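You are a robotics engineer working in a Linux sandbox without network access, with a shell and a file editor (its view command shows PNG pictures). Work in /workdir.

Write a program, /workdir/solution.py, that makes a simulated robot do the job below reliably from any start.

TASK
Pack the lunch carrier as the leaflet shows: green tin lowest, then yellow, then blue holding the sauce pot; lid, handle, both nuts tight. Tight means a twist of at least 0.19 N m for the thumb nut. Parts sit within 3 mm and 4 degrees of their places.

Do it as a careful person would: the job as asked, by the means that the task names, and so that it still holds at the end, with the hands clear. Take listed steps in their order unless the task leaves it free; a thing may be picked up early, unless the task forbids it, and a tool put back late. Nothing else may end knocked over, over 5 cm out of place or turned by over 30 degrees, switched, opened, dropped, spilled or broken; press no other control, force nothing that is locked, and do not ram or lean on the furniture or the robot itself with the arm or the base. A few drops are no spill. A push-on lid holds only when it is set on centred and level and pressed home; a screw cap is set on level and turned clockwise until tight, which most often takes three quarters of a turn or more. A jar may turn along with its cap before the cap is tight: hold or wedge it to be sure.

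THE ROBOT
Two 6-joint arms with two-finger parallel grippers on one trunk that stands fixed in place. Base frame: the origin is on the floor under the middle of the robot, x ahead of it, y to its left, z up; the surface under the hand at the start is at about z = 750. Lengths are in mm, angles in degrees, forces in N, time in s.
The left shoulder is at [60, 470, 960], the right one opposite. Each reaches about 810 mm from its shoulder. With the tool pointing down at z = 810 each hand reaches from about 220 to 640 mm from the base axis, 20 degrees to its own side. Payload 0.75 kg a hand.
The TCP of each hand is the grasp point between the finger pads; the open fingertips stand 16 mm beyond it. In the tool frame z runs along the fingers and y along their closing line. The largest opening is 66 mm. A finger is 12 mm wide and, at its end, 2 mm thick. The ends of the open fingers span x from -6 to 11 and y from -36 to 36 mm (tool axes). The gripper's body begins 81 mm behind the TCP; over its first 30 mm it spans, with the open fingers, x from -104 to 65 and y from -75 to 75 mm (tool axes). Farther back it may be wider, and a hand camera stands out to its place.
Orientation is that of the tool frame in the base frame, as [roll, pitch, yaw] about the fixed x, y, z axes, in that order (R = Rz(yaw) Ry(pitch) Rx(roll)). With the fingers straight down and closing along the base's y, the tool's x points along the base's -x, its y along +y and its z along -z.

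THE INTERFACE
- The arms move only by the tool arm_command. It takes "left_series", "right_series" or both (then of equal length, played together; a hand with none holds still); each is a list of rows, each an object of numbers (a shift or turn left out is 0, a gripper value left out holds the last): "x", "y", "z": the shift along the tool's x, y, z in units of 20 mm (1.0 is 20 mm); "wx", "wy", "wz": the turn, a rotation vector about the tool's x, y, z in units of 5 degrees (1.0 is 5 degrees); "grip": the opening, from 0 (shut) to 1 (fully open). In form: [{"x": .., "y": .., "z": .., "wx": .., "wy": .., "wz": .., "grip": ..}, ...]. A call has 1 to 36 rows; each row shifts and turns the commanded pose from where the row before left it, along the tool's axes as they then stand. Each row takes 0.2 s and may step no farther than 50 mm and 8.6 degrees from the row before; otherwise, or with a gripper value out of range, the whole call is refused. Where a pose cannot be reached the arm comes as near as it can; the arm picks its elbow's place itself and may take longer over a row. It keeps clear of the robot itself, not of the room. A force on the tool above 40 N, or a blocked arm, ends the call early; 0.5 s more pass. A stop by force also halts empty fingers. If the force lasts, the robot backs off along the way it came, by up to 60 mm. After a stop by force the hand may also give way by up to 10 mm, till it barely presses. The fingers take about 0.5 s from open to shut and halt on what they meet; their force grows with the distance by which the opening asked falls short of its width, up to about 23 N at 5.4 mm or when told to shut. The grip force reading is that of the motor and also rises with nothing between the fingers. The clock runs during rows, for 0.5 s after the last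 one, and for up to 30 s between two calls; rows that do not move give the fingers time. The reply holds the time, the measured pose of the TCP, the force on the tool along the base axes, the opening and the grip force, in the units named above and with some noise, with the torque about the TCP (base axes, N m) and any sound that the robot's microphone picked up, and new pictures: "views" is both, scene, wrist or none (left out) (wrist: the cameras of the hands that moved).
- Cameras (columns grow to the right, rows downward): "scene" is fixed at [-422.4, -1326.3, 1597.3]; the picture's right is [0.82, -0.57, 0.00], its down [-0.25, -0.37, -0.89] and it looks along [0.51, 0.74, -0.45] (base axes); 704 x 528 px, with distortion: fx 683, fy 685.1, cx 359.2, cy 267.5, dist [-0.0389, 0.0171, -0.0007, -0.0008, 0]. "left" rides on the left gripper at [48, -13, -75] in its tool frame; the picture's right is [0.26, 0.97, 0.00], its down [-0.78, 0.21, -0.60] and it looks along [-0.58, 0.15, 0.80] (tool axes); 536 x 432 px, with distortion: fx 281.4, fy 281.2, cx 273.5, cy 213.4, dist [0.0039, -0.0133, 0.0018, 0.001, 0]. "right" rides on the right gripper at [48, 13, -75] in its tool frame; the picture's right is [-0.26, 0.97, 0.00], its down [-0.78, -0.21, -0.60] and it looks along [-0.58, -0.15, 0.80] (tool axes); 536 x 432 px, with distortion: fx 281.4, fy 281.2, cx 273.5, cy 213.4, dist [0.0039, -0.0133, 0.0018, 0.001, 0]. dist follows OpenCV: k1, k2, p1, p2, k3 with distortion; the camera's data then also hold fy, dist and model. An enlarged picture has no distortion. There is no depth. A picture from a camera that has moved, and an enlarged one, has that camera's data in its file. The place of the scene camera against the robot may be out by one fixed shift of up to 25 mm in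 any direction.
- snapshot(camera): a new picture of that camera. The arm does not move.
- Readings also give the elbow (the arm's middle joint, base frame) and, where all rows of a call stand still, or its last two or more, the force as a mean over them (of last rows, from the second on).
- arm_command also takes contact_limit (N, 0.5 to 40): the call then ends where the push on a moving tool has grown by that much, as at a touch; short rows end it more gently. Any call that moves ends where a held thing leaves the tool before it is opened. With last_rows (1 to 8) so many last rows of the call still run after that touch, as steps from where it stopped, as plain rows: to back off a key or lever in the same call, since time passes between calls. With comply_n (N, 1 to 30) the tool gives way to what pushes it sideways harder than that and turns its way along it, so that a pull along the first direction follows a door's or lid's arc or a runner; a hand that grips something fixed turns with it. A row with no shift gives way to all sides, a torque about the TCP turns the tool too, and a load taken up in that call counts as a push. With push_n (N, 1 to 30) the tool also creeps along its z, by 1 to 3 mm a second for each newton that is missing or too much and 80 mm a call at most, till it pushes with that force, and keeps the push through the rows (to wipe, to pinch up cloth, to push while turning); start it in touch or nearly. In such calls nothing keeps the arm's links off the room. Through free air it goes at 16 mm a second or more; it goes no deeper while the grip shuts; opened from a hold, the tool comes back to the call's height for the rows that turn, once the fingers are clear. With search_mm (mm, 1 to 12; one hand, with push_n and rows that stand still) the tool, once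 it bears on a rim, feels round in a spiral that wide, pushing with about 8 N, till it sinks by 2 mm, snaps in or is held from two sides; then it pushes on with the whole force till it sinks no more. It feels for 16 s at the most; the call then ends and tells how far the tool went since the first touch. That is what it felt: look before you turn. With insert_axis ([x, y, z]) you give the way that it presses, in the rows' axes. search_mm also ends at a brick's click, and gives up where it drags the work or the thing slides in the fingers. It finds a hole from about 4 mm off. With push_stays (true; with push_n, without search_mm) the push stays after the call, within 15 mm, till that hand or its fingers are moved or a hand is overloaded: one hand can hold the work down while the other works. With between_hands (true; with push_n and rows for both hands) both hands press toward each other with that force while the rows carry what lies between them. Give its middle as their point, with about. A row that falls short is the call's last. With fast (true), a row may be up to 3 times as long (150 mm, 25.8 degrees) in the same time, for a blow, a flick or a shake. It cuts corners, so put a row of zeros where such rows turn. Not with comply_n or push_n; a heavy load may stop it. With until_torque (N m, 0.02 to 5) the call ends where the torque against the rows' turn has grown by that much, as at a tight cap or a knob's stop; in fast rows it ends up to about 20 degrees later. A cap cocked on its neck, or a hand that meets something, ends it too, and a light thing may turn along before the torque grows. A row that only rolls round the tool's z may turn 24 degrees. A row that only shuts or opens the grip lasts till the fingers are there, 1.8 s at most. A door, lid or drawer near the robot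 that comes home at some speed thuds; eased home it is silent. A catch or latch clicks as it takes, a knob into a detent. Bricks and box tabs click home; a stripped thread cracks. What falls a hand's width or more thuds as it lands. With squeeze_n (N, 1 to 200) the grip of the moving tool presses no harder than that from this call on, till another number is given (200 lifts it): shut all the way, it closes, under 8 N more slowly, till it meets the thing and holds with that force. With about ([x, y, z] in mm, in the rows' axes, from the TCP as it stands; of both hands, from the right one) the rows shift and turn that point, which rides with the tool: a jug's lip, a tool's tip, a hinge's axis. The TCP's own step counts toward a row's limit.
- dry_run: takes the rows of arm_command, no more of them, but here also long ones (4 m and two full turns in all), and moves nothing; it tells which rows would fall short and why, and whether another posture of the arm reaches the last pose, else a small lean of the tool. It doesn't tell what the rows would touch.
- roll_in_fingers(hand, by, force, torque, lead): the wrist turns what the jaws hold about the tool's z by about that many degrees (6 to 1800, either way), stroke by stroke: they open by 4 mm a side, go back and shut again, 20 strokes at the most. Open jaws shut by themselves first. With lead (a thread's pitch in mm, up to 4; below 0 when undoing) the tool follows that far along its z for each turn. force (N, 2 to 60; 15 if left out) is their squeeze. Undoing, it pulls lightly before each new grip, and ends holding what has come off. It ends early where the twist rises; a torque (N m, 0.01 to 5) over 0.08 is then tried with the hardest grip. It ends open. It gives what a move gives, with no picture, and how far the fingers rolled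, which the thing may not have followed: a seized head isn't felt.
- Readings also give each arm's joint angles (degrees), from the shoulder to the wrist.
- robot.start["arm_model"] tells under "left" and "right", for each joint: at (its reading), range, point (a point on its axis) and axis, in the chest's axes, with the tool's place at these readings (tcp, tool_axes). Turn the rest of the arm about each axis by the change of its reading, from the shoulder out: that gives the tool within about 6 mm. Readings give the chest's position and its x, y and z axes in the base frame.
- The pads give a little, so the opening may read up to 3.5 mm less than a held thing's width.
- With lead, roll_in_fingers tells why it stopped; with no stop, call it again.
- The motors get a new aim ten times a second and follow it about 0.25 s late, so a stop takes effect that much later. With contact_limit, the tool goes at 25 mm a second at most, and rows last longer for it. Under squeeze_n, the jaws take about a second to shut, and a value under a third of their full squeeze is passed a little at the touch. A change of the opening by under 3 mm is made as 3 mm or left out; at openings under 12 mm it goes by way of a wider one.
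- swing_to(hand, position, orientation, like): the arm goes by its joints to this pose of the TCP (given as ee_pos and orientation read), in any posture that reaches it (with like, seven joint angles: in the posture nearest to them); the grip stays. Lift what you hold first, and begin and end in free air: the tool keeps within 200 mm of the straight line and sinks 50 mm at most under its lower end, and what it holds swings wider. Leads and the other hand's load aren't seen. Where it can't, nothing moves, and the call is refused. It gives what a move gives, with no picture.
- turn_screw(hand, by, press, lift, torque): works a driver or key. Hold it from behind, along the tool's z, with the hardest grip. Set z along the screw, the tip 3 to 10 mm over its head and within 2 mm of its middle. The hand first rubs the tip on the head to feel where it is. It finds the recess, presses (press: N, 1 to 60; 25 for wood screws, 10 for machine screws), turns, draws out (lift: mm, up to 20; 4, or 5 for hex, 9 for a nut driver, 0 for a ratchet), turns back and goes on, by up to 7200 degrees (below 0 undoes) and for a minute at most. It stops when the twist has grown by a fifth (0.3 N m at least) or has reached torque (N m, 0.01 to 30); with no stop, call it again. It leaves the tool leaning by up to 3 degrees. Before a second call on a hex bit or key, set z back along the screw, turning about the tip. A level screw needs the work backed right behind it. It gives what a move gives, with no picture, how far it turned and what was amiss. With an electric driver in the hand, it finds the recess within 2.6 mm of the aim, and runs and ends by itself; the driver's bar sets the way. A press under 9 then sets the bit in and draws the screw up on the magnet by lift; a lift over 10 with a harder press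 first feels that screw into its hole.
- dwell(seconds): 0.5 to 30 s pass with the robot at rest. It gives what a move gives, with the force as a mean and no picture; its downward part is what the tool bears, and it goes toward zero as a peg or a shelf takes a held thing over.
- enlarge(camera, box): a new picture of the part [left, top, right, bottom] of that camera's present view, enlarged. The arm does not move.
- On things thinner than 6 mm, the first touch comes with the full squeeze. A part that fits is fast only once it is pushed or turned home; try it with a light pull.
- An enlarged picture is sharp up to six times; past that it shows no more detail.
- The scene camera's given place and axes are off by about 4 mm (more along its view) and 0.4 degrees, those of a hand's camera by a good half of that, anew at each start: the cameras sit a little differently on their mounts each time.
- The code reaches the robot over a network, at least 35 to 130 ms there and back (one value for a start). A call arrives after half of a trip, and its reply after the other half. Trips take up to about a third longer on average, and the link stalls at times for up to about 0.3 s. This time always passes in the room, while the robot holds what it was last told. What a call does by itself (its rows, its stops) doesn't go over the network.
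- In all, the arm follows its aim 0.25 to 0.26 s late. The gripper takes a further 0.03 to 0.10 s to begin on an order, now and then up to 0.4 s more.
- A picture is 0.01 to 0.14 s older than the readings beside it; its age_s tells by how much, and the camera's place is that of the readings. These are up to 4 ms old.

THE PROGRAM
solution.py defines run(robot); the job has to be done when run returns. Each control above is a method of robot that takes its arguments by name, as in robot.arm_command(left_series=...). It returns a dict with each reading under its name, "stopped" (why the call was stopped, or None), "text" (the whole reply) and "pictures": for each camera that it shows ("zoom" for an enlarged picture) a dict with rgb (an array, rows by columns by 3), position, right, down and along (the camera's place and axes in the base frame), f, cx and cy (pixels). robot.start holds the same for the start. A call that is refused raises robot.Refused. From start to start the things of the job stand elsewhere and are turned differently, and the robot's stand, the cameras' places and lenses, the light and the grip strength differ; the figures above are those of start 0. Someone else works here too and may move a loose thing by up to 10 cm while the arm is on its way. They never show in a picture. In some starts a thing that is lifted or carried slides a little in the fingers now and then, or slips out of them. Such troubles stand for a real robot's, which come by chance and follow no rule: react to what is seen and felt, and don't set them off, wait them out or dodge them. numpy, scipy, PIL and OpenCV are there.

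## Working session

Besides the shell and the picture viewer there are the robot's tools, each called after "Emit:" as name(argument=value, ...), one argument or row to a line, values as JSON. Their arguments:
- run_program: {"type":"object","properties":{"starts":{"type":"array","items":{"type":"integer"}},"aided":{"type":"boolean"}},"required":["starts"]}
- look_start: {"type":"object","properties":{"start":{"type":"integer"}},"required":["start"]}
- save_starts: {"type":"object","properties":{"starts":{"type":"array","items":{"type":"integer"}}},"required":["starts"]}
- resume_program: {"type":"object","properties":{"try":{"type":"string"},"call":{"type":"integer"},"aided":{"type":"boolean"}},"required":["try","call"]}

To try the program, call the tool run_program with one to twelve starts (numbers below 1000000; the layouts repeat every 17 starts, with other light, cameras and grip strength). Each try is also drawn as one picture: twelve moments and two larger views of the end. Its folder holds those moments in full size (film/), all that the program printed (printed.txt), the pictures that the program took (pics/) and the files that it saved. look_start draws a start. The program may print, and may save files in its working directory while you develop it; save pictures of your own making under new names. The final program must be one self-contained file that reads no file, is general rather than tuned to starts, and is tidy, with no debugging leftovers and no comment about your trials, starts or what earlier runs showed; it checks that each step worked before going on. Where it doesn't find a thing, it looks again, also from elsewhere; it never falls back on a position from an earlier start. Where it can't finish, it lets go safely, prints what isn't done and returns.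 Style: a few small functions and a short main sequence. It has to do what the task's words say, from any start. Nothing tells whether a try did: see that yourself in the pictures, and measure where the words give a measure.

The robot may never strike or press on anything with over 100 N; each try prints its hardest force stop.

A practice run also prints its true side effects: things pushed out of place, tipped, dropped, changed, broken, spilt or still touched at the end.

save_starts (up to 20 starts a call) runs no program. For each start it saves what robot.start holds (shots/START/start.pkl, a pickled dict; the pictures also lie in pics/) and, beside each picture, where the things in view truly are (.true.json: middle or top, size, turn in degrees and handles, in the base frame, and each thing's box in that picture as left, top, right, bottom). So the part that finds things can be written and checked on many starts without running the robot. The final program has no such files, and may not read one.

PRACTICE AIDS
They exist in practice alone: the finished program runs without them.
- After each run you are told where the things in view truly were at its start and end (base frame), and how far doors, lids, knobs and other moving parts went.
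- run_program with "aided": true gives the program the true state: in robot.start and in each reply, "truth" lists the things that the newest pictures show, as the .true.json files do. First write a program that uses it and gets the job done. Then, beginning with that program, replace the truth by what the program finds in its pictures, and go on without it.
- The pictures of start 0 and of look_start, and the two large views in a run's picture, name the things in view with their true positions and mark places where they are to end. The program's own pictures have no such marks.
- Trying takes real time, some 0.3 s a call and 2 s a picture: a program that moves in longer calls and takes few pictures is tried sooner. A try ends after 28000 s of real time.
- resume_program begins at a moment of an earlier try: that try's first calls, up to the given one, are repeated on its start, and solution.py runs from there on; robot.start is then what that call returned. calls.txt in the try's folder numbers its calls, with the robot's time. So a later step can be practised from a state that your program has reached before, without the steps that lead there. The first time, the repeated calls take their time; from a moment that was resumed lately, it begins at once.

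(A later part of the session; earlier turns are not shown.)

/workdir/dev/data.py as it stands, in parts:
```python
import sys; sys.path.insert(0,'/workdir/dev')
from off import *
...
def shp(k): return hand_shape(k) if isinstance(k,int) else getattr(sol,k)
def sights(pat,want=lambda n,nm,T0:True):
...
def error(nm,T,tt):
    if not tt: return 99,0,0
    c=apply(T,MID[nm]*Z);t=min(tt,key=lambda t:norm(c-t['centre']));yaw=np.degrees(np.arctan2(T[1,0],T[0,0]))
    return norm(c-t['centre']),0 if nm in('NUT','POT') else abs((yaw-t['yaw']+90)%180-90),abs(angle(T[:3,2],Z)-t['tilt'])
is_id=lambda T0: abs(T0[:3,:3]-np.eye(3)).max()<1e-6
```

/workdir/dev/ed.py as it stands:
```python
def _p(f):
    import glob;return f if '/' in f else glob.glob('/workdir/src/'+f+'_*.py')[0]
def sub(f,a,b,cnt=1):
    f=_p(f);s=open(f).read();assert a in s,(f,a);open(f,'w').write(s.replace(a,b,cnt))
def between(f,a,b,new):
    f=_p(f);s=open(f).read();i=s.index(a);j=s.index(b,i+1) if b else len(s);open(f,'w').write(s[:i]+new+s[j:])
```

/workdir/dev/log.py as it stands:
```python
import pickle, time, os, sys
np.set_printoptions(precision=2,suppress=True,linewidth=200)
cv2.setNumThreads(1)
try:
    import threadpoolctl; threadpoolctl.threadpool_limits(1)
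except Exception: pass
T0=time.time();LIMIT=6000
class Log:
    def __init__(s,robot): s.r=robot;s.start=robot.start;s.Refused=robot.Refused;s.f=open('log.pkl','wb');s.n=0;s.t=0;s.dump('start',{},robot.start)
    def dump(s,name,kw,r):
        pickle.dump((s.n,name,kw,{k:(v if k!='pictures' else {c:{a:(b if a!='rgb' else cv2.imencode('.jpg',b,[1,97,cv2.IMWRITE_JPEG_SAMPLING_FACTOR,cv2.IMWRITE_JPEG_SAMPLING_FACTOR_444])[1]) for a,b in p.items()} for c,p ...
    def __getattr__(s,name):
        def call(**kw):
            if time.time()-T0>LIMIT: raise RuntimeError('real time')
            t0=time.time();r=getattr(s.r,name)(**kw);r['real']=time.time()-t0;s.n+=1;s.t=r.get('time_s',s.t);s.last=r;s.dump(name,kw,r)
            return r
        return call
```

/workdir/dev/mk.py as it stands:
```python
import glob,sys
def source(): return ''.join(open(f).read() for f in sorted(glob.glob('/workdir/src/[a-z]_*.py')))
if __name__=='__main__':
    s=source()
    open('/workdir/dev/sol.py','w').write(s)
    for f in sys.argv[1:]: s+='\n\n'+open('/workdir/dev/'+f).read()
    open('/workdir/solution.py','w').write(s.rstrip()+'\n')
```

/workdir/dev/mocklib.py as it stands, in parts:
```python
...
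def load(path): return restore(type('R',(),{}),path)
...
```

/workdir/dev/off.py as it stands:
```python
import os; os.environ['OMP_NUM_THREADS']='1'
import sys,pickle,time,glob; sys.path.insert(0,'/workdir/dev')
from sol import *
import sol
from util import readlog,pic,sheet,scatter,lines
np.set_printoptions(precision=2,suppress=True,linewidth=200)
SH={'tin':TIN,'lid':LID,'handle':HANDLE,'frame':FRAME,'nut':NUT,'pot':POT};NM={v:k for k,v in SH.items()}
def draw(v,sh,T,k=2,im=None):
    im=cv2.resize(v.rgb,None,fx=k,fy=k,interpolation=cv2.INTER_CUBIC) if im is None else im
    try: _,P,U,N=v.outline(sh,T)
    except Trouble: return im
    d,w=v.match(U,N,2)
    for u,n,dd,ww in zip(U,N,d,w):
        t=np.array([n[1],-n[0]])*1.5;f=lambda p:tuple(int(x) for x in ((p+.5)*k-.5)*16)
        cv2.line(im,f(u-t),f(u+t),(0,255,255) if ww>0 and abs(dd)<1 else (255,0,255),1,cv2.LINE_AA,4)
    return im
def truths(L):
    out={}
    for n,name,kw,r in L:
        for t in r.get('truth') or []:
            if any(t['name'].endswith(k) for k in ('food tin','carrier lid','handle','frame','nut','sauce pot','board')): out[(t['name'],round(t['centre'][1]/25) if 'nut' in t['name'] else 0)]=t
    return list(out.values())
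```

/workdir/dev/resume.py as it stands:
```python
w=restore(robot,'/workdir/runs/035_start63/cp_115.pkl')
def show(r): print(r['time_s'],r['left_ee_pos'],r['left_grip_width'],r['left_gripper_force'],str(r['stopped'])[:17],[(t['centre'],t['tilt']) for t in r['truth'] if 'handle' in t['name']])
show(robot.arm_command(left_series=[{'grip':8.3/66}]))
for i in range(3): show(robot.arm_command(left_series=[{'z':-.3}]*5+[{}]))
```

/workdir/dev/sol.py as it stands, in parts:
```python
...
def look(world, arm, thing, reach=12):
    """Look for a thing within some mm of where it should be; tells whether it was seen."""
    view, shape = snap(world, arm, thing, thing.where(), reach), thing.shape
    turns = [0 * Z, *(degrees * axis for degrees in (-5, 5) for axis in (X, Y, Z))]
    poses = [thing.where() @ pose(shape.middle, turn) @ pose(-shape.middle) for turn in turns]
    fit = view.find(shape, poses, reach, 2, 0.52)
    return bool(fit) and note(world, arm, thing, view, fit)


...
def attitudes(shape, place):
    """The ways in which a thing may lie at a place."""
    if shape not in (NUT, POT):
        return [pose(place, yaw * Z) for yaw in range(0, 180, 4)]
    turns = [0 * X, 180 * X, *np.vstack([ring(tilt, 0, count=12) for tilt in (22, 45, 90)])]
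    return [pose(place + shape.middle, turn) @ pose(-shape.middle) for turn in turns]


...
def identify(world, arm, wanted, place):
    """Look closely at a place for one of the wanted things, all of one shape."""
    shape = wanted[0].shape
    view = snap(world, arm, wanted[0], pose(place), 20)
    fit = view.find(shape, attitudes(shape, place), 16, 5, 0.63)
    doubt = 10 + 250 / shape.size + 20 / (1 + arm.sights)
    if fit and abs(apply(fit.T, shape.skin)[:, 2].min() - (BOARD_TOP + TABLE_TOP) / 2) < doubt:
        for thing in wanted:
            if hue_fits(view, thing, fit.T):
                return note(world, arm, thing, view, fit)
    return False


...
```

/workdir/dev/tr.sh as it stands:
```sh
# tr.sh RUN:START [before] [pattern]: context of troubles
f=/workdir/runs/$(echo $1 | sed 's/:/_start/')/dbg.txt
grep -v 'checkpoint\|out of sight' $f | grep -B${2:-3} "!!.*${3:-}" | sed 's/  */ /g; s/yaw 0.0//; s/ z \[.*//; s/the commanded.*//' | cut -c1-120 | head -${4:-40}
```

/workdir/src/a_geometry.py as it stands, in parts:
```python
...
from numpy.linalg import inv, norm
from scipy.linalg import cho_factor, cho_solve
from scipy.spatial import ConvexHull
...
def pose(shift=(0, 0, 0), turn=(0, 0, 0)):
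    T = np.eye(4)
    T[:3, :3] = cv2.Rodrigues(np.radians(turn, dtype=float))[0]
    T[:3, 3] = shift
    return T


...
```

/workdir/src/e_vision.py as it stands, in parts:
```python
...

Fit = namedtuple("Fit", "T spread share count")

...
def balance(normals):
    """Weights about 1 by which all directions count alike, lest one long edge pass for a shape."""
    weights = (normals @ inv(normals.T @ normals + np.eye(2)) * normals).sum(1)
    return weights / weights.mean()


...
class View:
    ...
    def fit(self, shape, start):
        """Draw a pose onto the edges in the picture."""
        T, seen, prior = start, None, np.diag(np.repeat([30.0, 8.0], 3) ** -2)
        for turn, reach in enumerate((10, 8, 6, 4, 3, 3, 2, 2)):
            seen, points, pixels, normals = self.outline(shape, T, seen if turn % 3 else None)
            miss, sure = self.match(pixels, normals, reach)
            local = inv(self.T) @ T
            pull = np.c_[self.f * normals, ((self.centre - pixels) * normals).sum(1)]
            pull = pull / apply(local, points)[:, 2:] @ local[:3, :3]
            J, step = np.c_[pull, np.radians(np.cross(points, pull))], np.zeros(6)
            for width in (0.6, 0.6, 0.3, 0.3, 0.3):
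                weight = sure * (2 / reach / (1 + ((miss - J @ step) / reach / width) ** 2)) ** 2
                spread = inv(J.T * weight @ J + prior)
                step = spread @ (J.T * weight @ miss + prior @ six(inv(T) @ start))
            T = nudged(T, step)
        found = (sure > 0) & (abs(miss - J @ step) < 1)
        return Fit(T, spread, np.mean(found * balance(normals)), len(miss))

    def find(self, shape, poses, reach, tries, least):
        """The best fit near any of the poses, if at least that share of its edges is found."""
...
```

View /workdir/tmp/s.png

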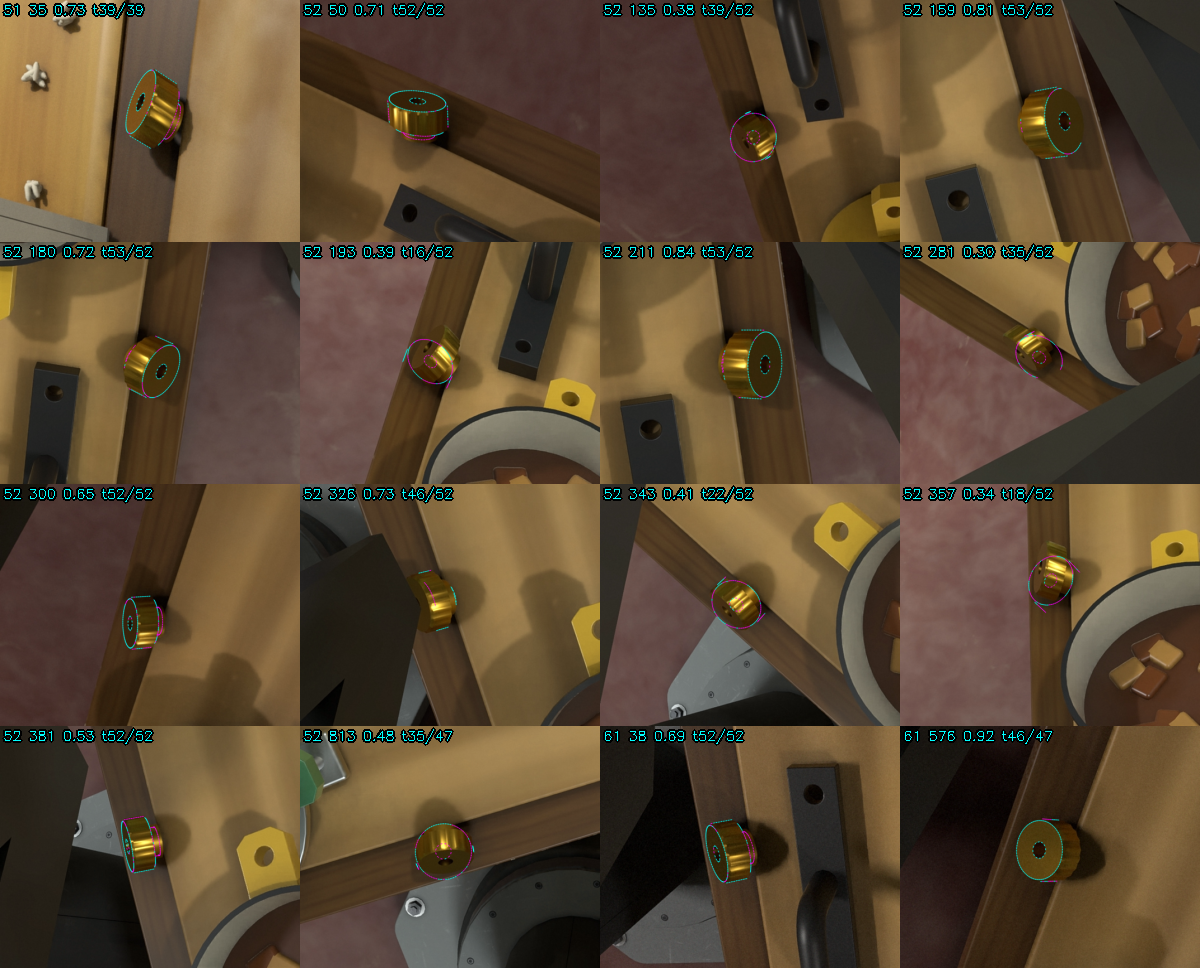

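```bash
cd /workdir && cat > tmp/e.py <<'EOF'
import sys; sys.path.insert(0,'/workdir/dev')
from ed import *
sub('e','''        return Fit(T, spread, np.mean(found * balance(normals)), len(miss))
''','''        worst = eigvalsh(J.T * found @ J + 10 * prior, J.T @ J + 10 * prior)[0]
        return Fit(T, spread, np.mean(found * balance(normals)), worst, len(miss))
''')
sub('e','"T spread share count"','"T spread share worst count"')
sub('a','cho_factor, cho_solve','cho_factor, cho_solve, eigvalsh')
sub('h','count=12) for tilt in (22, 45, 90)','count=16) for tilt in (20, 38, 55, 90)')
sub('h','attitudes(shape, place), 16, 5,','attitudes(shape, place), 20, 8,')
sub('g','''    turns = [0 * Z, *(degrees * axis for degrees in (-5, 5) for axis in (X, Y, Z))]
''','''    turns = 5 * np.array([0 * Z, X, -X, Y, -Y] + [Z, -Z] * (not shape.small))
''')
EOF
python tmp/e.py && python dev/mk.py log.py dbg.py && cat > tmp/t.py <<'EOF'
import sys; sys.path.insert(0,'/workdir/dev')
from data import *
R=[]
for pat in sys.argv[2:]:
  for d,n,nm,v,T0,b,tt in sights(pat):
    sh=shp(nm)
    if is_id(T0) and nm not in('NUT','POT') or is_id(T0) and abs(T0[2,3]-758)<1e-3: f=v.find(sh,attitudes(sh,T0[:3,3]),20,8,0);k='id'
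    else:
        turns = 5 * np.array([0 * Z, X, -X, Y, -Y] + [Z, -Z] * (not sh.small))
        f=v.find(sh,[T0 @ pose(sh.middle, t) @ pose(-sh.middle) for t in turns],12,2,0);k='look'
    if f: R.append((d,n,nm,k,f.share,f.worst,f.count,np.sqrt(f.spread[5,5]),*error(nm,f.T,tt),f.T[2,3]))
pickle.dump(R,open(sys.argv[1],'wb'))
EOF
time (python tmp/t.py tmp/r1.pkl '035:5[1567]' '035:65' & python tmp/t.py tmp/r2.pkl '035:5[28]' '035:6[134]'; wait)
cat > tmp/u.py <<'EOF'
import pickle,numpy as np
R=pickle.load(open('tmp/r1.pkl','rb'))+pickle.load(open('tmp/r2.pkl','rb'))
np.set_printoptions(precision=2,suppress=True,linewidth=200)
for nm in ('TIN','LID','FRAME','HANDLE','NUT','POT'):
  for k in ('id','look'):
    S=[r for r in R if r[2]==nm and r[3]==k and r[8]!=99]
    good=[r for r in S if r[8]<(60 if k=='id' else 25) and r[9]<8 and r[10]<10];bad=[r for r in S if r not in good]
    P=lambda L,i,p:np.percentile([r[i] for r in L],p) if L else ''
    print(nm,k,'good',len(good),'share',P(good,4,[0,2,10,50]),'worst',P(good,5,[0,2,10,50]),'| bad',len(bad),[(r[0][-2:],r[1],'%.2f %.2f e%.0f y%.0f t%.0f'%(r[4],r[5],*r[8:11])) for r in sorted(bad,key=lambda r:-r[4]) if r[4]>.5][:6])
EOF
python tmp/u.py
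```

```text
TIN id good 129 share [0.29 0.32 0.67 0.83] worst [0.05 0.1  0.33 0.64] | bad 261 [('57', 936, '0.70 0.09 e19 y21 t2'), ('57', 16, '0.69 0.23 e35 y23 t6')]
TIN look good 481 share [0.27 0.69 0.73 0.81] worst [0.01 0.27 0.44 0.58] | bad 43 [('57', 36, '0.92 0.75 e26 y1 t2'), ('57', 318, '0.62 0.00 e15 y31 t0'), ('57', 86, '0.61 0.02 e14 y48 t1'), ('57', 521, '0.60 0.05 e15 y32 t1'), ('57', 696, '0.60 0.03 e15 y39 t1'), ('57', 213, '0.60 0.04 e15 y36 t1')]
LID id good 9 share [0.8  0.81 0.83 0.86] worst [0.67 0.67 0.67 0.72] | bad 28 [('57', 39, '0.59 0.17 e170 y82 t9')]
LID look good 164 share [0.45 0.61 0.69 0.8 ] worst [0.19 0.24 0.39 0.6 ] | bad 50 [('57', 326, '0.67 0.41 e178 y77 t4'), ('57', 147, '0.59 0.05 e179 y78 t3'), ('57', 590, '0.59 0.31 e179 y77 t1'), ('57', 645, '0.53 0.05 e176 y82 t7'), ('57', 170, '0.51 0.13 e177 y73 t5'), ('57', 95, '0.50 0.17 e177 y82 t5')]
FRAME id good 11 share [0.68 0.68 0.69 0.73] worst [0.45 0.46 0.46 0.49] | bad 11 []
FRAME look good 388 share [0.42 0.47 0.57 0.67] worst [0.02 0.09 0.22 0.41] | bad 4 [('57', 56, '0.51 0.03 e32 y2 t3')]
HANDLE id good 12 share [0.67 0.69 0.77 0.85] worst [0.41 0.44 0.54 0.64] | bad 32 []
HANDLE look good 175 share [0.55 0.63 0.72 0.83] worst [0.11 0.18 0.3  0.53] | bad 10 []
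NUT id good 38 share [0.48 0.5  0.63 0.81] worst [0.1  0.14 0.32 0.54] | bad 98 [('52', 370, '0.62 0.49 e10 y0 t34'), ('52', 288, '0.53 0.09 e281 y0 t53'), ('64', 38, '0.52 0.06 e248 y0 t32')]
NUT look good 236 share [0.38 0.45 0.57 0.82] worst [0.02 0.14 0.25 0.55] | bad 24 []
POT id good 8 share [0.72 0.73 0.73 0.78] worst [0.47 0.48 0.52 0.61] | bad 6 [('65', 35, '0.87 0.60 e7 y0 t16'), ('56', 37, '0.73 0.46 e8 y0 t19')]
POT look good 154 share [0.51 0.55 0.62 0.77] worst [0.14 0.2  0.29 0.54] | bad 0 []
real	4m10.533s
user	7m14.351s
sys	0m3.668s
```

```bash
cd /workdir && cat > tmp/u.py <<'EOF'
import pickle,numpy as np
R=pickle.load(open('tmp/r1.pkl','rb'))+pickle.load(open('tmp/r2.pkl','rb'))
for nm in ('FRAME','NUT','TIN','HANDLE','LID'):
    S=[r for r in R if r[2]==nm and r[3]=='look' and r[8]<25 and r[9]<8 and r[10]<10 and (r[4]<.52 or r[5]<.12)]
    print(nm,len(S),' | '.join('%s %d %.2f %.2f n%d'%(r[0][-2:],r[1],*r[4:7]) for r in S))
EOF
python tmp/u.py; for s in 55 56 58 63 64 65; do echo $s: $(cat runs/035_start$s/printed.txt | tr '\n' ';' | cut -c1-400); done; cat dev/fits.py
```

```text
FRAME 27 51 121 0.84 0.09 n216 | 56 23 0.53 0.06 n329 | 56 132 0.76 0.09 n279 | 56 421 0.50 0.39 n169 | 56 577 0.56 0.10 n108 | 56 580 0.53 0.04 n113 | 56 586 0.47 0.09 n134 | 56 651 0.46 0.20 n150 | 56 717 0.42 0.10 n133 | 65 190 0.76 0.07 n243 | 65 745 0.51 0.20 n68 | 52 32 0.47 0.23 n316 | 52 564 0.56 0.10 n156 | 52 679 0.52 0.39 n116 | 58 453 0.50 0.39 n132 | 58 588 0.45 0.20 n199 | 58 602 0.47 0.15 n176 | 58 700 0.51 0.32 n92 | 61 43 0.83 0.11 n335 | 61 195 0.45 0.15 n267 | 61 473 0.47 0.24 n70 | 61 489 0.54 0.04 n121 | 63 207 0.75 0.02 n324 | 64 34 0.73 0.06 n352 | 64 341 0.62 0.02 n146 | 64 367 0.47 0.28 n155 | 64 621 0.52 0.22 n135
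NUT 17 51 446 0.51 0.24 n113 | 51 450 0.38 0.07 n58 | 56 576 0.52 0.30 n112 | 56 585 0.52 0.27 n107 | 56 588 0.42 0.22 n119 | 56 593 0.42 0.20 n123 | 56 594 0.43 0.21 n123 | 65 113 0.45 0.18 n150 | 65 574 0.50 0.18 n42 | 65 578 0.52 0.06 n78 | 65 593 0.44 0.02 n80 | 52 748 0.48 0.21 n47 | 58 574 0.50 0.19 n142 | 58 580 0.50 0.30 n113 | 58 625 0.45 0.18 n114 | 58 630 0.50 0.19 n108 | 64 547 0.58 0.11 n59
TIN 5 55 363 0.75 0.01 n141 | 52 23 0.27 0.10 n291 | 58 203 0.60 0.10 n234 | 61 23 0.33 0.17 n242 | 63 423 0.42 0.17 n213
HANDLE 1 64 389 0.74 0.11 n182
LID 2 65 744 0.46 0.19 n117 | 61 478 0.45 0.21 n119
55: lost the green tin;the sauce pot does not sit right;the sauce pot does not sit right;the sauce pot does not sit right;the sauce pot does not sit right;the sauce pot does not sit right;the sauce pot does not sit right;the sauce pot does not sit right;the sauce pot does not sit right;the sauce pot does not sit right;the sauce pot does not sit right;Not done: put on the sauce pot; put on the lid; put
56: lost the yellow tin;the nut has moved;
58: lost the yellow tin;lost the frame;the nut has moved;
63: the left arm stopped: stopped in row 6 (left hand): the held thing left the tool; the commanded pose is now the measured one;the left hand does not get to its place;the left arm stopped: stopped in row 7 (left hand): the held thing left the tool; the commanded pose is now the measured one;lost the yellow tin;no clear way for the left arm;no way to bring the handle to the frame;no way to bring the
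64:
65: the left hand does not get to its place;the left hand does not get to its place;
# contact sheet of fit pictures: fits.py RUN n n RUN n...   (film frames with f-prefix)
import sys,glob,cv2; sys.path.insert(0,'/workdir/dev')
from util import sheet
fs=[]
for n in sys.argv[1:]:
    if ':' in n: d=glob.glob('/workdir/runs/'+n.replace(':','_start'))[0];continue
    fs+=sorted(glob.glob(f'{d}/film/*'))[int(n[1:]):][:1] if n[0]=='f' else glob.glob(f'{d}/fits/{int(n):04d}*') or glob.glob(f'{d}/pics/{int(n):03d}*png')
c=2 if len(fs) in (2,4) else 4 if len(fs)>6 else min(3,len(fs))
sheet([cv2.imread(f)[...,::-1] for f in fs],'/workdir/tmp/s.png',c,500 if len(fs)<3 else 400 if len(fs)<7 else 320,[f.split('/')[-1] for f in fs])
```

```bash
cd /workdir && python dev/fits.py 035:56 577 586 717 585 588 594 035:58 588 602 574 630 035:65 574 593
```

```text
(no output)
```

View /workdir/tmp/s.png

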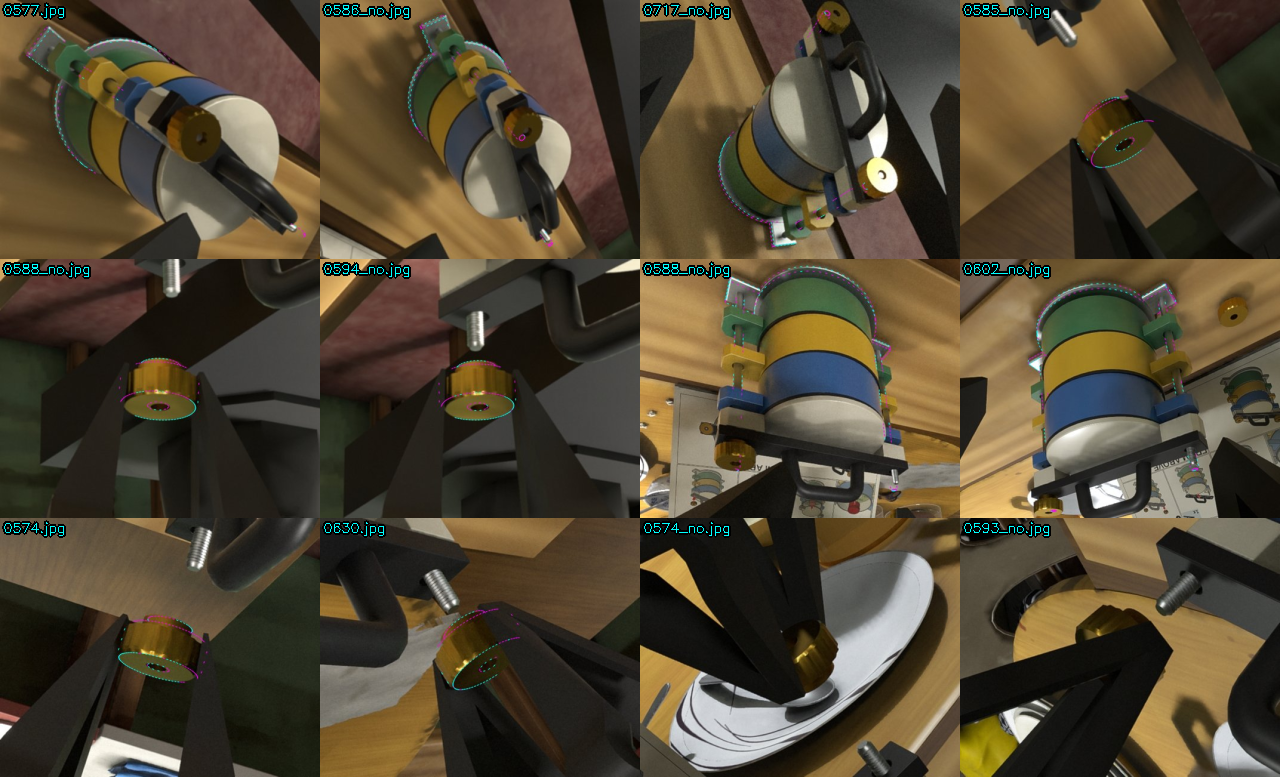

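```bash
cd /workdir && for s in 034_start37 035_start56 035_start58 035_start64 035_start65 035_start51 035_start52 035_start61; do echo $s $(awk '/checkpoint start_nut/{on=1;printf " |"} /checkpoint run_down|RECOVER/{on=0} on&&/roll/&&/q6 1/{r=1} on&&r&&/off_seat/{printf " %s",substr($0,index($0,"["));r=0}' runs/$s/dbg.txt); done
sed -i 's/np.mean(found \* balance(normals)), worst/found.mean(), worst/' src/e_vision.py && python dev/mk.py log.py dbg.py && (python tmp/t.py tmp/p1.pkl '035:5[1567]' '035:65' & python tmp/t.py tmp/p2.pkl '035:5[28]' '035:6[134]'; wait)
cat > tmp/u.py <<'EOF'
import pickle,numpy as np
L=lambda k:pickle.load(open(f'tmp/{k}1.pkl','rb'))+pickle.load(open(f'tmp/{k}2.pkl','rb'))
np.set_printoptions(precision=2,suppress=True,linewidth=200)
R=L('p')
for nm in ('TIN','LID','FRAME','HANDLE','NUT','POT'):
  for k in ('id','look'):
    S=[r for r in R if r[2]==nm and r[3]==k and (r[8]!=99 or nm=='NUT')]
    good=[r for r in S if r[8]<(60 if k=='id' else 25) and r[9]<8 and r[10]<10];bad=[r for r in S if r not in good]
    P=lambda L,i,p:np.percentile([r[i] for r in L],p) if L else ''
    q=lambda r:min(r[4],.45+.6*r[5])
    print(nm,k,'good',len(good),'share',P(good,4,[0,2,10,50]),'worst',P(good,5,[0,2,10,50]),'| bad',len(bad),[(r[0][-2:],r[1],'%.2f %.2f e%.0f y%.0f t%.0f'%(r[4],r[5],*r[8:11])) for r in sorted(bad,key=lambda r:-q(r)) if q(r)>.48][:5])
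EOF
python tmp/u.py
```

```text
034_start37 | [2. 4.7 1.7] | [1.3 5.1 1.1]
035_start56 | [1.7 4.1 1. ] | [1.3 4.3 0.3]
035_start58 | [0.9 5.2 0.5] | | [2.6 5.1 0.7]
035_start64 | [0.9 5.4 0.2] | [2.2 4.2 0.4]
035_start65 | [2.8 5.2 1.9] | [1.3 5.1 0.5]
035_start51 | [1.1 5.6 0.2]
035_start52 | [4. 5.5 1.2]
035_start61
TIN id good 130 share [0.26 0.32 0.58 0.83] worst [0.05 0.1  0.32 0.63] | bad 260 [('57', 16, '0.65 0.23 e35 y23 t6'), ('57', 936, '0.70 0.09 e19 y21 t2')]
TIN look good 481 share [0.27 0.69 0.75 0.82] worst [0.01 0.23 0.44 0.58] | bad 43 [('57', 36, '0.92 0.75 e26 y1 t2'), ('57', 580, '0.56 0.08 e16 y35 t0'), ('57', 608, '0.53 0.07 e15 y38 t0'), ('57', 240, '0.57 0.07 e15 y33 t0'), ('57', 752, '0.56 0.07 e15 y33 t1')]
LID id good 9 share [0.81 0.81 0.83 0.87] worst [0.67 0.67 0.67 0.72] | bad 28 [('57', 39, '0.59 0.17 e170 y82 t9')]
LID look good 164 share [0.44 0.62 0.7  0.8 ] worst [0.13 0.24 0.38 0.6 ] | bad 50 [('57', 326, '0.67 0.41 e178 y77 t4'), ('57', 590, '0.60 0.31 e179 y77 t1'), ('57', 170, '0.51 0.13 e177 y73 t5'), ('57', 95, '0.50 0.16 e177 y82 t5'), ('57', 222, '0.50 0.32 e176 y77 t3')]
FRAME id good 11 share [0.72 0.73 0.74 0.78] worst [0.45 0.46 0.46 0.49] | bad 11 []
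FRAME look good 388 share [0.42 0.49 0.58 0.68] worst [0.02 0.09 0.22 0.41] | bad 4 []
HANDLE id good 12 share [0.76 0.76 0.76 0.84] worst [0.41 0.44 0.54 0.64] | bad 32 [('63', 167, '0.50 0.07 e780 y21 t87')]
HANDLE look good 175 share [0.55 0.69 0.74 0.85] worst [0.11 0.14 0.27 0.52] | bad 10 [('63', 149, '0.49 0.12 e926 y22 t86')]
NUT id good 38 share [0.47 0.5  0.64 0.8 ] worst [0.1  0.14 0.32 0.54] | bad 98 [('52', 370, '0.63 0.41 e11 y0 t35'), ('64', 38, '0.55 0.37 e240 y0 t20'), ('58', 45, '0.53 0.18 e271 y0 t42'), ('52', 288, '0.50 0.09 e281 y0 t53'), ('52', 809, '0.50 0.38 e24 y0 t24')]
NUT look good 236 share [0.36 0.46 0.57 0.81] worst [0.02 0.12 0.24 0.54] | bad 24 [('51', 96, '0.67 0.12 e112 y0 t8'), ('51', 521, '0.65 0.11 e109 y0 t7'), ('51', 81, '0.65 0.10 e111 y0 t10'), ('51', 529, '0.68 0.10 e116 y0 t4'), ('52', 267, '0.52 0.09 e291 y0 t75')]
POT id good 8 share [0.72 0.72 0.73 0.78] worst [0.47 0.48 0.52 0.61] | bad 6 [('65', 35, '0.87 0.60 e7 y0 t16'), ('56', 37, '0.72 0.46 e8 y0 t19')]
POT look good 154 share [0.52 0.55 0.62 0.77] worst [0.14 0.2  0.3  0.54] | bad 0 []
```

```bash
cd /workdir && grep -n "does not get" runs/035_start6[35]/dbg.txt | head; n=$(grep "does not get" runs/035_start65/dbg.txt | head -1 | awk '{print $1}'); awk -v n=$n '$1>n-22 && $1<=n-8' runs/035_start65/mov.txt | sed 's/  */ /g'; echo;  n=$(grep "does not get" runs/035_start63/dbg.txt | head -1 | awk '{print $1}'); awk -v n=$n '$1>n-20 && $1<=n-12' runs/035_start63/mov.txt | sed 's/  */ /g'; for s in 51 52 55 56 58 61 63 64 65; do echo $s $(grep "trimmed in" runs/035_start$s/dbg.txt | awk '{printf "%s ",$5}'); done
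```

```text
runs/035_start63/dbg.txt:214: 390    786 !! trim the left hand does not get to its place
runs/035_start63/dbg.txt:215: 390    786 == checkpoint RECOVER the left hand does not get to its place cpu 128 unknowns 660
runs/035_start65/dbg.txt:165: 317    661 !! trim the left hand does not get to its place
runs/035_start65/dbg.txt:166: 317    661 == checkpoint RECOVER the left hand does not get to its place cpu 82 unknowns 588
runs/035_start65/dbg.txt:258: 512   1004 !! trim the left hand does not get to its place
runs/035_start65/dbg.txt:259: 512   1004 == checkpoint RECOVER the left hand does not get to its place cpu 113 unknowns 834
296 l 2 goal [50.4 37.4 55.5 1.2 87.6 99.2] miss [ 0. 0.11 -0.14 0.03 0.1 0.3 ] bias [ 0.07 -1.88 -0.3 -0.07 0.06 0.35] way [ 1 1 1 -1 1 1] tcp [ 0. -0.2 -0.3]
298 l 1 goal [50.4 37.5 55.4 1.2 87.8 99.3] miss [-0.02 -0.04 0.13 -0.18 0.01 -0.05] bias [ 0.07 -1.99 -0.16 -0.1 -0.04 0.04] way [ 1 1 1 -1 1 -1] tcp [ 0.3 0.9 -0.3]
299 l 1 goal [50.3 37.5 55.5 1.3 87.6 99.3] miss [ 0.02 0.01 -0.01 0.18 0.07 0.26] bias [ 0.08 -1.95 -0.29 0.08 -0.05 0.1 ] way [ 1 1 1 1 -1 1] tcp [-0.7 -0.3 -0. ]
300 l 1 goal [50.4 37.5 55.5 1.2 87.6 99.3] miss [ 0.01 -0.08 0.38 -0.1 -0.89 -0.15] bias [ 0.07 -1.95 -0.28 -0.09 -0.12 -0.17] way [ 1 1 1 -1 -1 -1] tcp [ 1.3 -1.1 -1.2]
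301 l 2 goal [50.4 37.4 55.9 1.2 87.2 99.3] miss [-0.01 0.09 -0.11 0.1 0.6 0.23] bias [ 0.06 -1.87 -0.66 0.01 0.77 -0.02] way [1 1 1 1 1 1] tcp [-1.3 1.2 -0.3]
302 l 2 goal [50.4 37.5 55.8 1.2 87.4 99.3] miss [-0. 0.01 -0.03 -0.22 0.05 -0.35] bias [ 0.07 -1.96 -0.55 -0.1 0.17 -0.25] way [ 1 1 1 -1 -1 -1] tcp [0.5 0.5 0. ]
303 l 2 goal [50.4 37.5 55.8 1.2 87.4 99.3] miss [-0.01 -0.01 0.05 0.17 -0.18 0.04] bias [ 0.07 -1.98 -0.52 0.12 0.12 0.09] way [ 1 1 1 1 -1 1] tcp [-0.1 -0.7 -0.1]
304 l 1 goal [50.3 37.5 55.8 1.3 87.3 99.3] miss [ 0.02 0. 0.03 -0.09 0.27 0.07] bias [ 0.08 -1.96 -0.57 -0.06 0.3 0.06] way [ 1 1 1 -1 1 -1] tcp [-0.6 0.9 -0.2]
305 l 2 goal [50.4 37.5 55.8 1.2 87.3 99.3] miss [-0.03 0.1 -0.17 0.07 -0.16 0.01] bias [ 0.06 -1.96 -0.6 0.03 0.03 -0.01] way [ 1 1 1 1 -1 -1] tcp [ 0.7 -0.9 -0.1]
306 l 2 goal [50.3 37.6 55.7 1.3 87.5 99.3] miss [ 0. -0.02 0.07 0.19 0.22 -0.36] bias [ 0.09 -2.07 -0.44 -0.04 0.18 -0.02] way [ 1 1 1 1 1 -1] tcp [-1.2 0.4 -0.1]
307 l 2 goal [50.3 37.6 55.7 1.3 87.4 99.3] miss [-0. 0.01 0.03 -0.15 -0.12 0.56] bias [ 0.09 -2.04 -0.51 -0.23 -0.04 0.34] way [ 1 1 1 -1 -1 1] tcp [ 0.6 0.1 -0.3]
308 l 2 goal [50.3 37.6 55.8 1.3 87.4 99.3] miss [ 0.01 0.01 -0.05 0.06 0.13 -0.07] bias [ 0.09 -2.06 -0.53 -0.08 0.08 -0.21] way [ 1 1 1 1 1 -1] tcp [-0.4 0. 0.2]
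309 l 1 goal [50.3 37.6 55.7 1.3 87.4 99.3] miss [ 0.03 0.02 0.03 -0.3 -0.42 -0.1 ] bias [ 0.09 -2.07 -0.48 -0.14 -0.06 -0.14] way [ 1 1 1 -1 -1 1] tcp [ 1.4 -0.6 -0.3]

371 l 1 goal [ 43.6 12.8 100.6 20.1 41.3 -46.6] miss [-0.06 0.03 -0.02 0.13 0.16 -0.29] bias [-0.45 -0.31 -0.98 0.47 0.2 -0.66] way [ 1 1 1 -1 1 -1] tcp [-0.2 0.2 -0.3]
372 l 1 goal [ 43.5 12.8 100.5 20.3 41.3 -46.8] miss [ 0.04 -0.02 0.07 0.42 -0.6 0.17] bias [-0.39 -0.35 -0.96 0.34 0.04 -0.37] way [ 1 1 1 1 -1 1] tcp [ 0.7 -1.6 0.8]
373 l 2 goal [ 43.6 12.8 100.6 20.2 41.2 -46.7] miss [ 0.03 0. -0.04 -0.37 0.21 0.05] bias [-0.43 -0.33 -1.02 -0.08 0.64 -0.54] way [ 1 1 1 -1 1 -1] tcp [-0.2 0.6 -0.3]
374 l 1 goal [ 43.6 12.8 100.6 20. 41.3 -46.6] miss [-0.04 0.04 -0.06 -0.14 0.29 0.37] bias [-0.46 -0.33 -0.98 0.3 0.43 -0.58] way [ 1 1 1 1 -1 1] tcp [-0.2 0.7 -0.5]
375 l 2 goal [ 43.5 12.8 100.5 20.2 41.4 -46.6] miss [ 0.01 0.03 0.05 0.07 -0.17 -0.26] bias [-0.41 -0.37 -0.92 0.44 0.14 -0.95] way [ 1 1 1 1 -1 -1] tcp [ 0.1 -0.3 -0.3]
376 l 1 goal [ 43.6 12.9 100.6 20.1 41.3 -46.7] miss [-0.03 -0.05 0.06 0.18 0.28 -0.16] bias [-0.43 -0.4 -0.97 0.36 0.31 -0.69] way [ 1 1 1 -1 1 1] tcp [-1.1 0.4 -0.2]
377 l 2 goal [ 43.5 12.8 100.6 20.3 41.2 -46.8] miss [ 0. 0.01 -0.04 0.12 0.12 -0.16] bias [-0.4 -0.36 -1.03 0.18 0.03 -0.53] way [ 1 1 1 -1 -1 1] tcp [-0.4 -0.2 0.1]
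378 l 1 goal [ 43.5 12.8 100.6 20.2 41.3 -46.7] miss [ 0. 0.02 -0.02 -0.25 -0.03 0.53] bias [-0.4 -0.37 -0.99 0.07 -0.09 -0.37] way [ 1 1 1 -1 -1 1] tcp [ 0.4 0.3 -0.2]
51 0 5 1 6 15 0 0 10 3 5 11 0 3 5 0 3 10 1 3 3 2 2 3 5 2 0 0 0 1
52 0 4 1 4 13 0 3 12 2 2 4 2 1 4 0 1 2 1 2 1 2 11 5 2 6 2 0 1 0 1 0
55 4 0 4 4 1 0 3 2 9 1 2 6 0 4 3 6 1 1 10 0 0 0 1 0 0 0 1 1
56 3 0 0 0 3 17 0 3 17 0 2 7 0 3 3 0 2 2 0 2 8 0 2 0 0 3 1 1 1 1 1 3 2 0 0 0 0 1 0 1 0 0 0 1 0 0 0 0 2 4
58 0 3 3 0 1 4 17 0 2 2 0 0 2 10 1 7 12 0 2 9 1 2 4 1 2 0 0 0 1 1 1 0 2 6 3 2 4 0 1 1 0 0 7 1 2 1 0 2 0 3 2
61 0 3 2 0 0 1 3 0 1 10 0 4 18 0 2 13 0 2 17 0 1 0 3
63 1 0 1 0 1 0 2 4 5 6 0 4 0 8 17 0 2 15 0 3 5 0 2 0
64 0 1 2 2 3 1 2 0 2 2 3 1 1 1 6 0 2 8 0 6 2 0 5 4 4 1 1 0 1 4 1 3 3 9 2 0 0 0 1 0 0 1 0 4 2 0 4 0 1 3
65 0 3 0 0 1 2 0 1 3 11 0 3 3 2 9 0 4 12 0 2 12 0 2 0 3 3 0 0 8 1 2 0 0 1 0 0 2 5 2 1 3 2 3 1 0 0 0 6 1 0 4 1 4 1
```

```bash
cd /workdir && cat > tmp/u.py <<'EOF'
import re,numpy as np,glob
np.set_printoptions(precision=2,suppress=True,linewidth=200)
LAG=np.array([0.1, 0.9, 0.3, 0.15, 0.22, 0.2])
for f in sorted(glob.glob('runs/035_*/mov.txt')):
  for side in 'lr':
    R=[]
    for l in open(f):
        w=l.split()
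        if w[1]!=side: continue
        g,m,b,way,t=[np.array(x.split(),float) for x in re.findall(r'\[(.*?)\]',l)]
        R.append((int(w[0]),int(w[2]),g,m,b,way))
    out=''
    for j in (3,4,5):
        rev=[];same=[]
        for a,c in zip(R,R[1:]):
            if c[0]==a[0]+1 and c[1]<=3 and a[1]<=3 and abs(c[4][j]-(a[4][j]-a[3][j]))<.02:
                (rev if c[5][j]!=a[5][j] else same).append(c[3][j]*c[5][j])
        out+=' j%d rev %+.2f±%.2f(%d) same %+.2f±%.2f(%d) |'%(j+1,np.mean(rev or 0),np.std(rev or 0),len(rev),np.mean(same or 0),np.std(same or 0),len(same))
    print(f[-10:-8],side,out)
EOF
python tmp/u.py
```

```text
51 l  j4 rev +0.16±0.12(31) same +0.09±0.13(11) | j5 rev +0.10±0.30(30) same +0.07±0.22(12) | j6 rev +0.19±0.20(26) same +0.09±0.13(16) |
51 r  j4 rev +0.07±0.18(23) same +0.10±0.22(15) | j5 rev +0.05±0.29(25) same +0.01±0.32(13) | j6 rev +0.13±0.20(14) same +0.02±0.12(24) |
52 l  j4 rev +0.00±0.12(13) same +0.12±0.24(11) | j5 rev +0.07±0.23(13) same +0.11±0.31(11) | j6 rev -0.00±0.27(11) same +0.15±0.19(13) |
52 r  j4 rev +0.06±0.15(30) same +0.08±0.14(14) | j5 rev -0.03±0.20(33) same +0.04±0.24(11) | j6 rev +0.22±0.23(17) same +0.05±0.12(27) |
55 l  j4 rev +0.00±0.00(0) same +0.00±0.00(0) | j5 rev +0.00±0.00(0) same +0.00±0.00(0) | j6 rev +0.00±0.00(0) same +0.00±0.00(0) |
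55 r  j4 rev +0.14±0.22(30) same +0.11±0.17(18) | j5 rev +0.11±0.28(24) same +0.02±0.17(25) | j6 rev +0.11±0.21(16) same +0.03±0.26(32) |
56 l  j4 rev +0.10±0.14(29) same +0.09±0.10(16) | j5 rev +0.05±0.26(26) same +0.13±0.18(19) | j6 rev +0.12±0.19(18) same +0.08±0.17(27) |
56 r  j4 rev +0.10±0.16(18) same +0.07±0.10(12) | j5 rev +0.11±0.23(19) same +0.22±0.22(11) | j6 rev +0.22±0.13(15) same +0.13±0.18(15) |
57 l  j4 rev +0.00±0.00(0) same +0.00±0.00(0) | j5 rev +0.00±0.00(0) same +0.00±0.00(0) | j6 rev +0.00±0.00(0) same +0.00±0.00(0) |
57 r  j4 rev +0.00±0.00(0) same +0.00±0.00(0) | j5 rev +0.00±0.00(0) same +0.00±0.00(0) | j6 rev +0.00±0.00(0) same +0.00±0.00(0) |
58 l  j4 rev +0.01±0.13(27) same +0.12±0.11(15) | j5 rev -0.06±0.24(25) same +0.06±0.28(17) | j6 rev +0.12±0.17(10) same +0.04±0.14(33) |
58 r  j4 rev +0.15±0.17(30) same +0.07±0.16(18) | j5 rev +0.12±0.26(28) same +0.08±0.28(20) | j6 rev +0.17±0.17(25) same +0.08±0.19(23) |
61 l  j4 rev +0.07±0.15(26) same +0.13±0.15(14) | j5 rev +0.13±0.17(28) same +0.06±0.22(12) | j6 rev +0.08±0.14(19) same +0.08±0.16(21) |
61 r  j4 rev +0.08±0.14(19) same +0.09±0.15(10) | j5 rev +0.04±0.23(17) same +0.11±0.24(12) | j6 rev +0.17±0.14(21) same +0.10±0.11(8) |
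63 l  j4 rev +0.01±0.21(51) same +0.19±0.20(27) | j5 rev +0.07±0.27(41) same +0.10±0.20(37) | j6 rev +0.09±0.25(43) same +0.11±0.29(36) |
63 r  j4 rev +0.00±0.00(0) same +0.00±0.00(0) | j5 rev +0.00±0.00(0) same +0.00±0.00(0) | j6 rev +0.00±0.00(0) same +0.00±0.00(0) |
64 l  j4 rev +0.07±0.15(19) same +0.03±0.15(18) | j5 rev +0.02±0.25(23) same +0.12±0.23(14) | j6 rev +0.23±0.14(7) same +0.01±0.10(30) |
64 r  j4 rev +0.05±0.15(17) same +0.04±0.10(6) | j5 rev +0.12±0.23(17) same +0.14±0.21(6) | j6 rev +0.13±0.18(8) same +0.02±0.10(15) |
65 l  j4 rev +0.07±0.14(66) same +0.15±0.14(26) | j5 rev +0.14±0.28(67) same +0.16±0.24(25) | j6 rev +0.13±0.19(42) same +0.08±0.15(50) |
65 r  j4 rev +0.03±0.17(24) same +0.15±0.18(15) | j5 rev +0.02±0.32(22) same +0.10±0.32(17) | j6 rev +0.04±0.13(12) same +0.06±0.17(27) |
```

```bash
cd /workdir && sh dev/tr.sh 035:63 6 "no clear way" | cut -c1-190 | head -40; echo; grep -n "held thing left" -B4 -A14 runs/035_start61/dbg.txt | cut -c1-190 | head -40; cat dev/moved.py | head -20
```

```text
 454 911 saw blue tin l 0.80/238 n 9 flat [458. 518.4 758.1] err [-3. 4.3 0.4] yaw 0.5 tilt 0.0/0
 455 911 saw yellow tin l 0.81/190 n 1 [615.3 276.4 754.8] err [-0.8 4.4 -1.1] yaw 1.0 tilt 7.9/8
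 455 911 PICK yellow tin left lean 0 [-38. 34. 43.] -> [434. 118. 802. -0. -0. 76.]
 458 918 saw yellow tin l 0.72/200 n 2 [614.8 276.9 756. ] err [-1.3 4.9 0.1] yaw 0.9 tilt 7.7/8
 464 927 trimmed in 4 [ 0. -0.2 -0.5] w 22.4
 467 931 held 2.2
 467 931 !! travel no clear way for the left arm

72- 111    264   saw green tin l 0.79/268 n 6 flat [475.5 262.8 758. ] err [-3.5 -2.2  0.3] yaw 0.6 tilt 0.0/0 z [758.0, 801.0]
73- 111    264 PICK handle left lean 0 [-3. -0. 44.] -> [379. 141. 758.   0.   0.  59.]
74- 114    272   saw handle l 0.89/111 n 3 flat [359.   83.5 758. ] err [-2.  -3.5 -0.3] yaw 0.5 tilt 0.0/0 z [758.0, 804.0]
75- 116    276  trimmed in 0 [-0.2 -0.7  1.2] w 31.0
76: 119    281 !! send the left arm stopped: stopped in row 6 (left hand): the held thing left the tool; the commanded pose is now the measured one
77: 119    281 == checkpoint RECOVER the left arm stopped: stopped in row 6 (left hand): the held thing left the tool; the commanded pose is now the measured one cpu 43 unknowns 276
78- 124    290   no fit HANDLE [469.  77. 899.] 0.40/149
79- 126    295   no fit HANDLE [469.  77. 899.] 0.40/168
80- 126    295 SCAN left [434.  85. 758.]
81- 129    299   saw frame l 0.83/344 n 10 flat [468.9  77.1 758.2] err [-2.  -2.8  0.2] yaw 0.5 tilt 0.0/0 z [758.0, 920.0]
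82- 130    299   saw handle l 0.88/191 n 1 flat [365.8  83.6 758. ] err [-2.2 -3.4 -0.3] yaw 0.5 tilt 0.0/0 z [758.0, 804.0]
83- 132    306   saw frame l 0.78/319 n 11 flat [468.9  77.2 758.2] err [-2.  -2.8  0.2] yaw 0.5 tilt 0.0/0 z [758.0, 920.0]
84- 133    306   saw handle l 0.85/242 n 2 flat [365.7  83.8 758. ] err [-2.3 -3.2 -0.3] yaw 0.6 tilt 0.0/0 z [758.0, 804.0]
85- 134    306   saw sauce pot l 0.80/143 n 4 flat [363.9 216.6 758. ] err [-3.1 -3.4  0.5] yaw 0.0 tilt 0.0/0 z [758.0, 781.0]
86- 135    306   saw green tin l 0.85/274 n 7 flat [475.7 262.7 757.9] err [-3.3 -2.3  0.2] yaw 0.5 tilt 0.0/0 z [758.0, 801.0]
87- 135    306 PICK handle left lean 0 [-3. -0. 44.] -> [379. 141. 758.   0.   0.  59.]
88- 138    312   saw handle l 0.90/155 n 3 flat [365.7  83.9 758.1] err [-2.3 -3.  -0.2] yaw 0.5 tilt 0.0/0 z [758.0, 804.0]
89- 143    319  trimmed in 3 [-1.  -0.  -1.4] w 31.7
90- 146    324  held 10.7
91- 149    330  let go 10.7
import pickle,sys,glob,numpy as np
for d in sorted(sum([glob.glob('/workdir/runs/%s*'%a) for a in sys.argv[1:]],[])):
    try: f=open(d+'/log.pkl','rb')
    except OSError: continue
    last={};hands=[]
    try:
      while 1:
        n,name,kw,r=pickle.load(f)
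        if 'left_ee_pos' in r: hands.append((n,r['time_s'],np.array([r['left_ee_pos'],r['right_ee_pos']])))
        for t in r.get('truth') or []:
            k=t['name'];c=np.array(t['centre'])
            if not any(x in k for x in ('tin','carrier','sauce')): continue
            if k in last and np.linalg.norm(c-last[k][1])>15:
                ds=[(round(np.linalg.norm(h-last[k][1],axis=1).min()),m,int(tt)) for m,tt,h in hands if m>=last[k][0]]
                if min(ds)[0]>75: print(d[-11:],k,'between',last[k][0],n,last[k][1],'->',c,'nearest hand',min(ds),'first<200',[x for x in ds if x[0]<200][:1])
            last[k]=(n,c)
    except EOFError: pass
```

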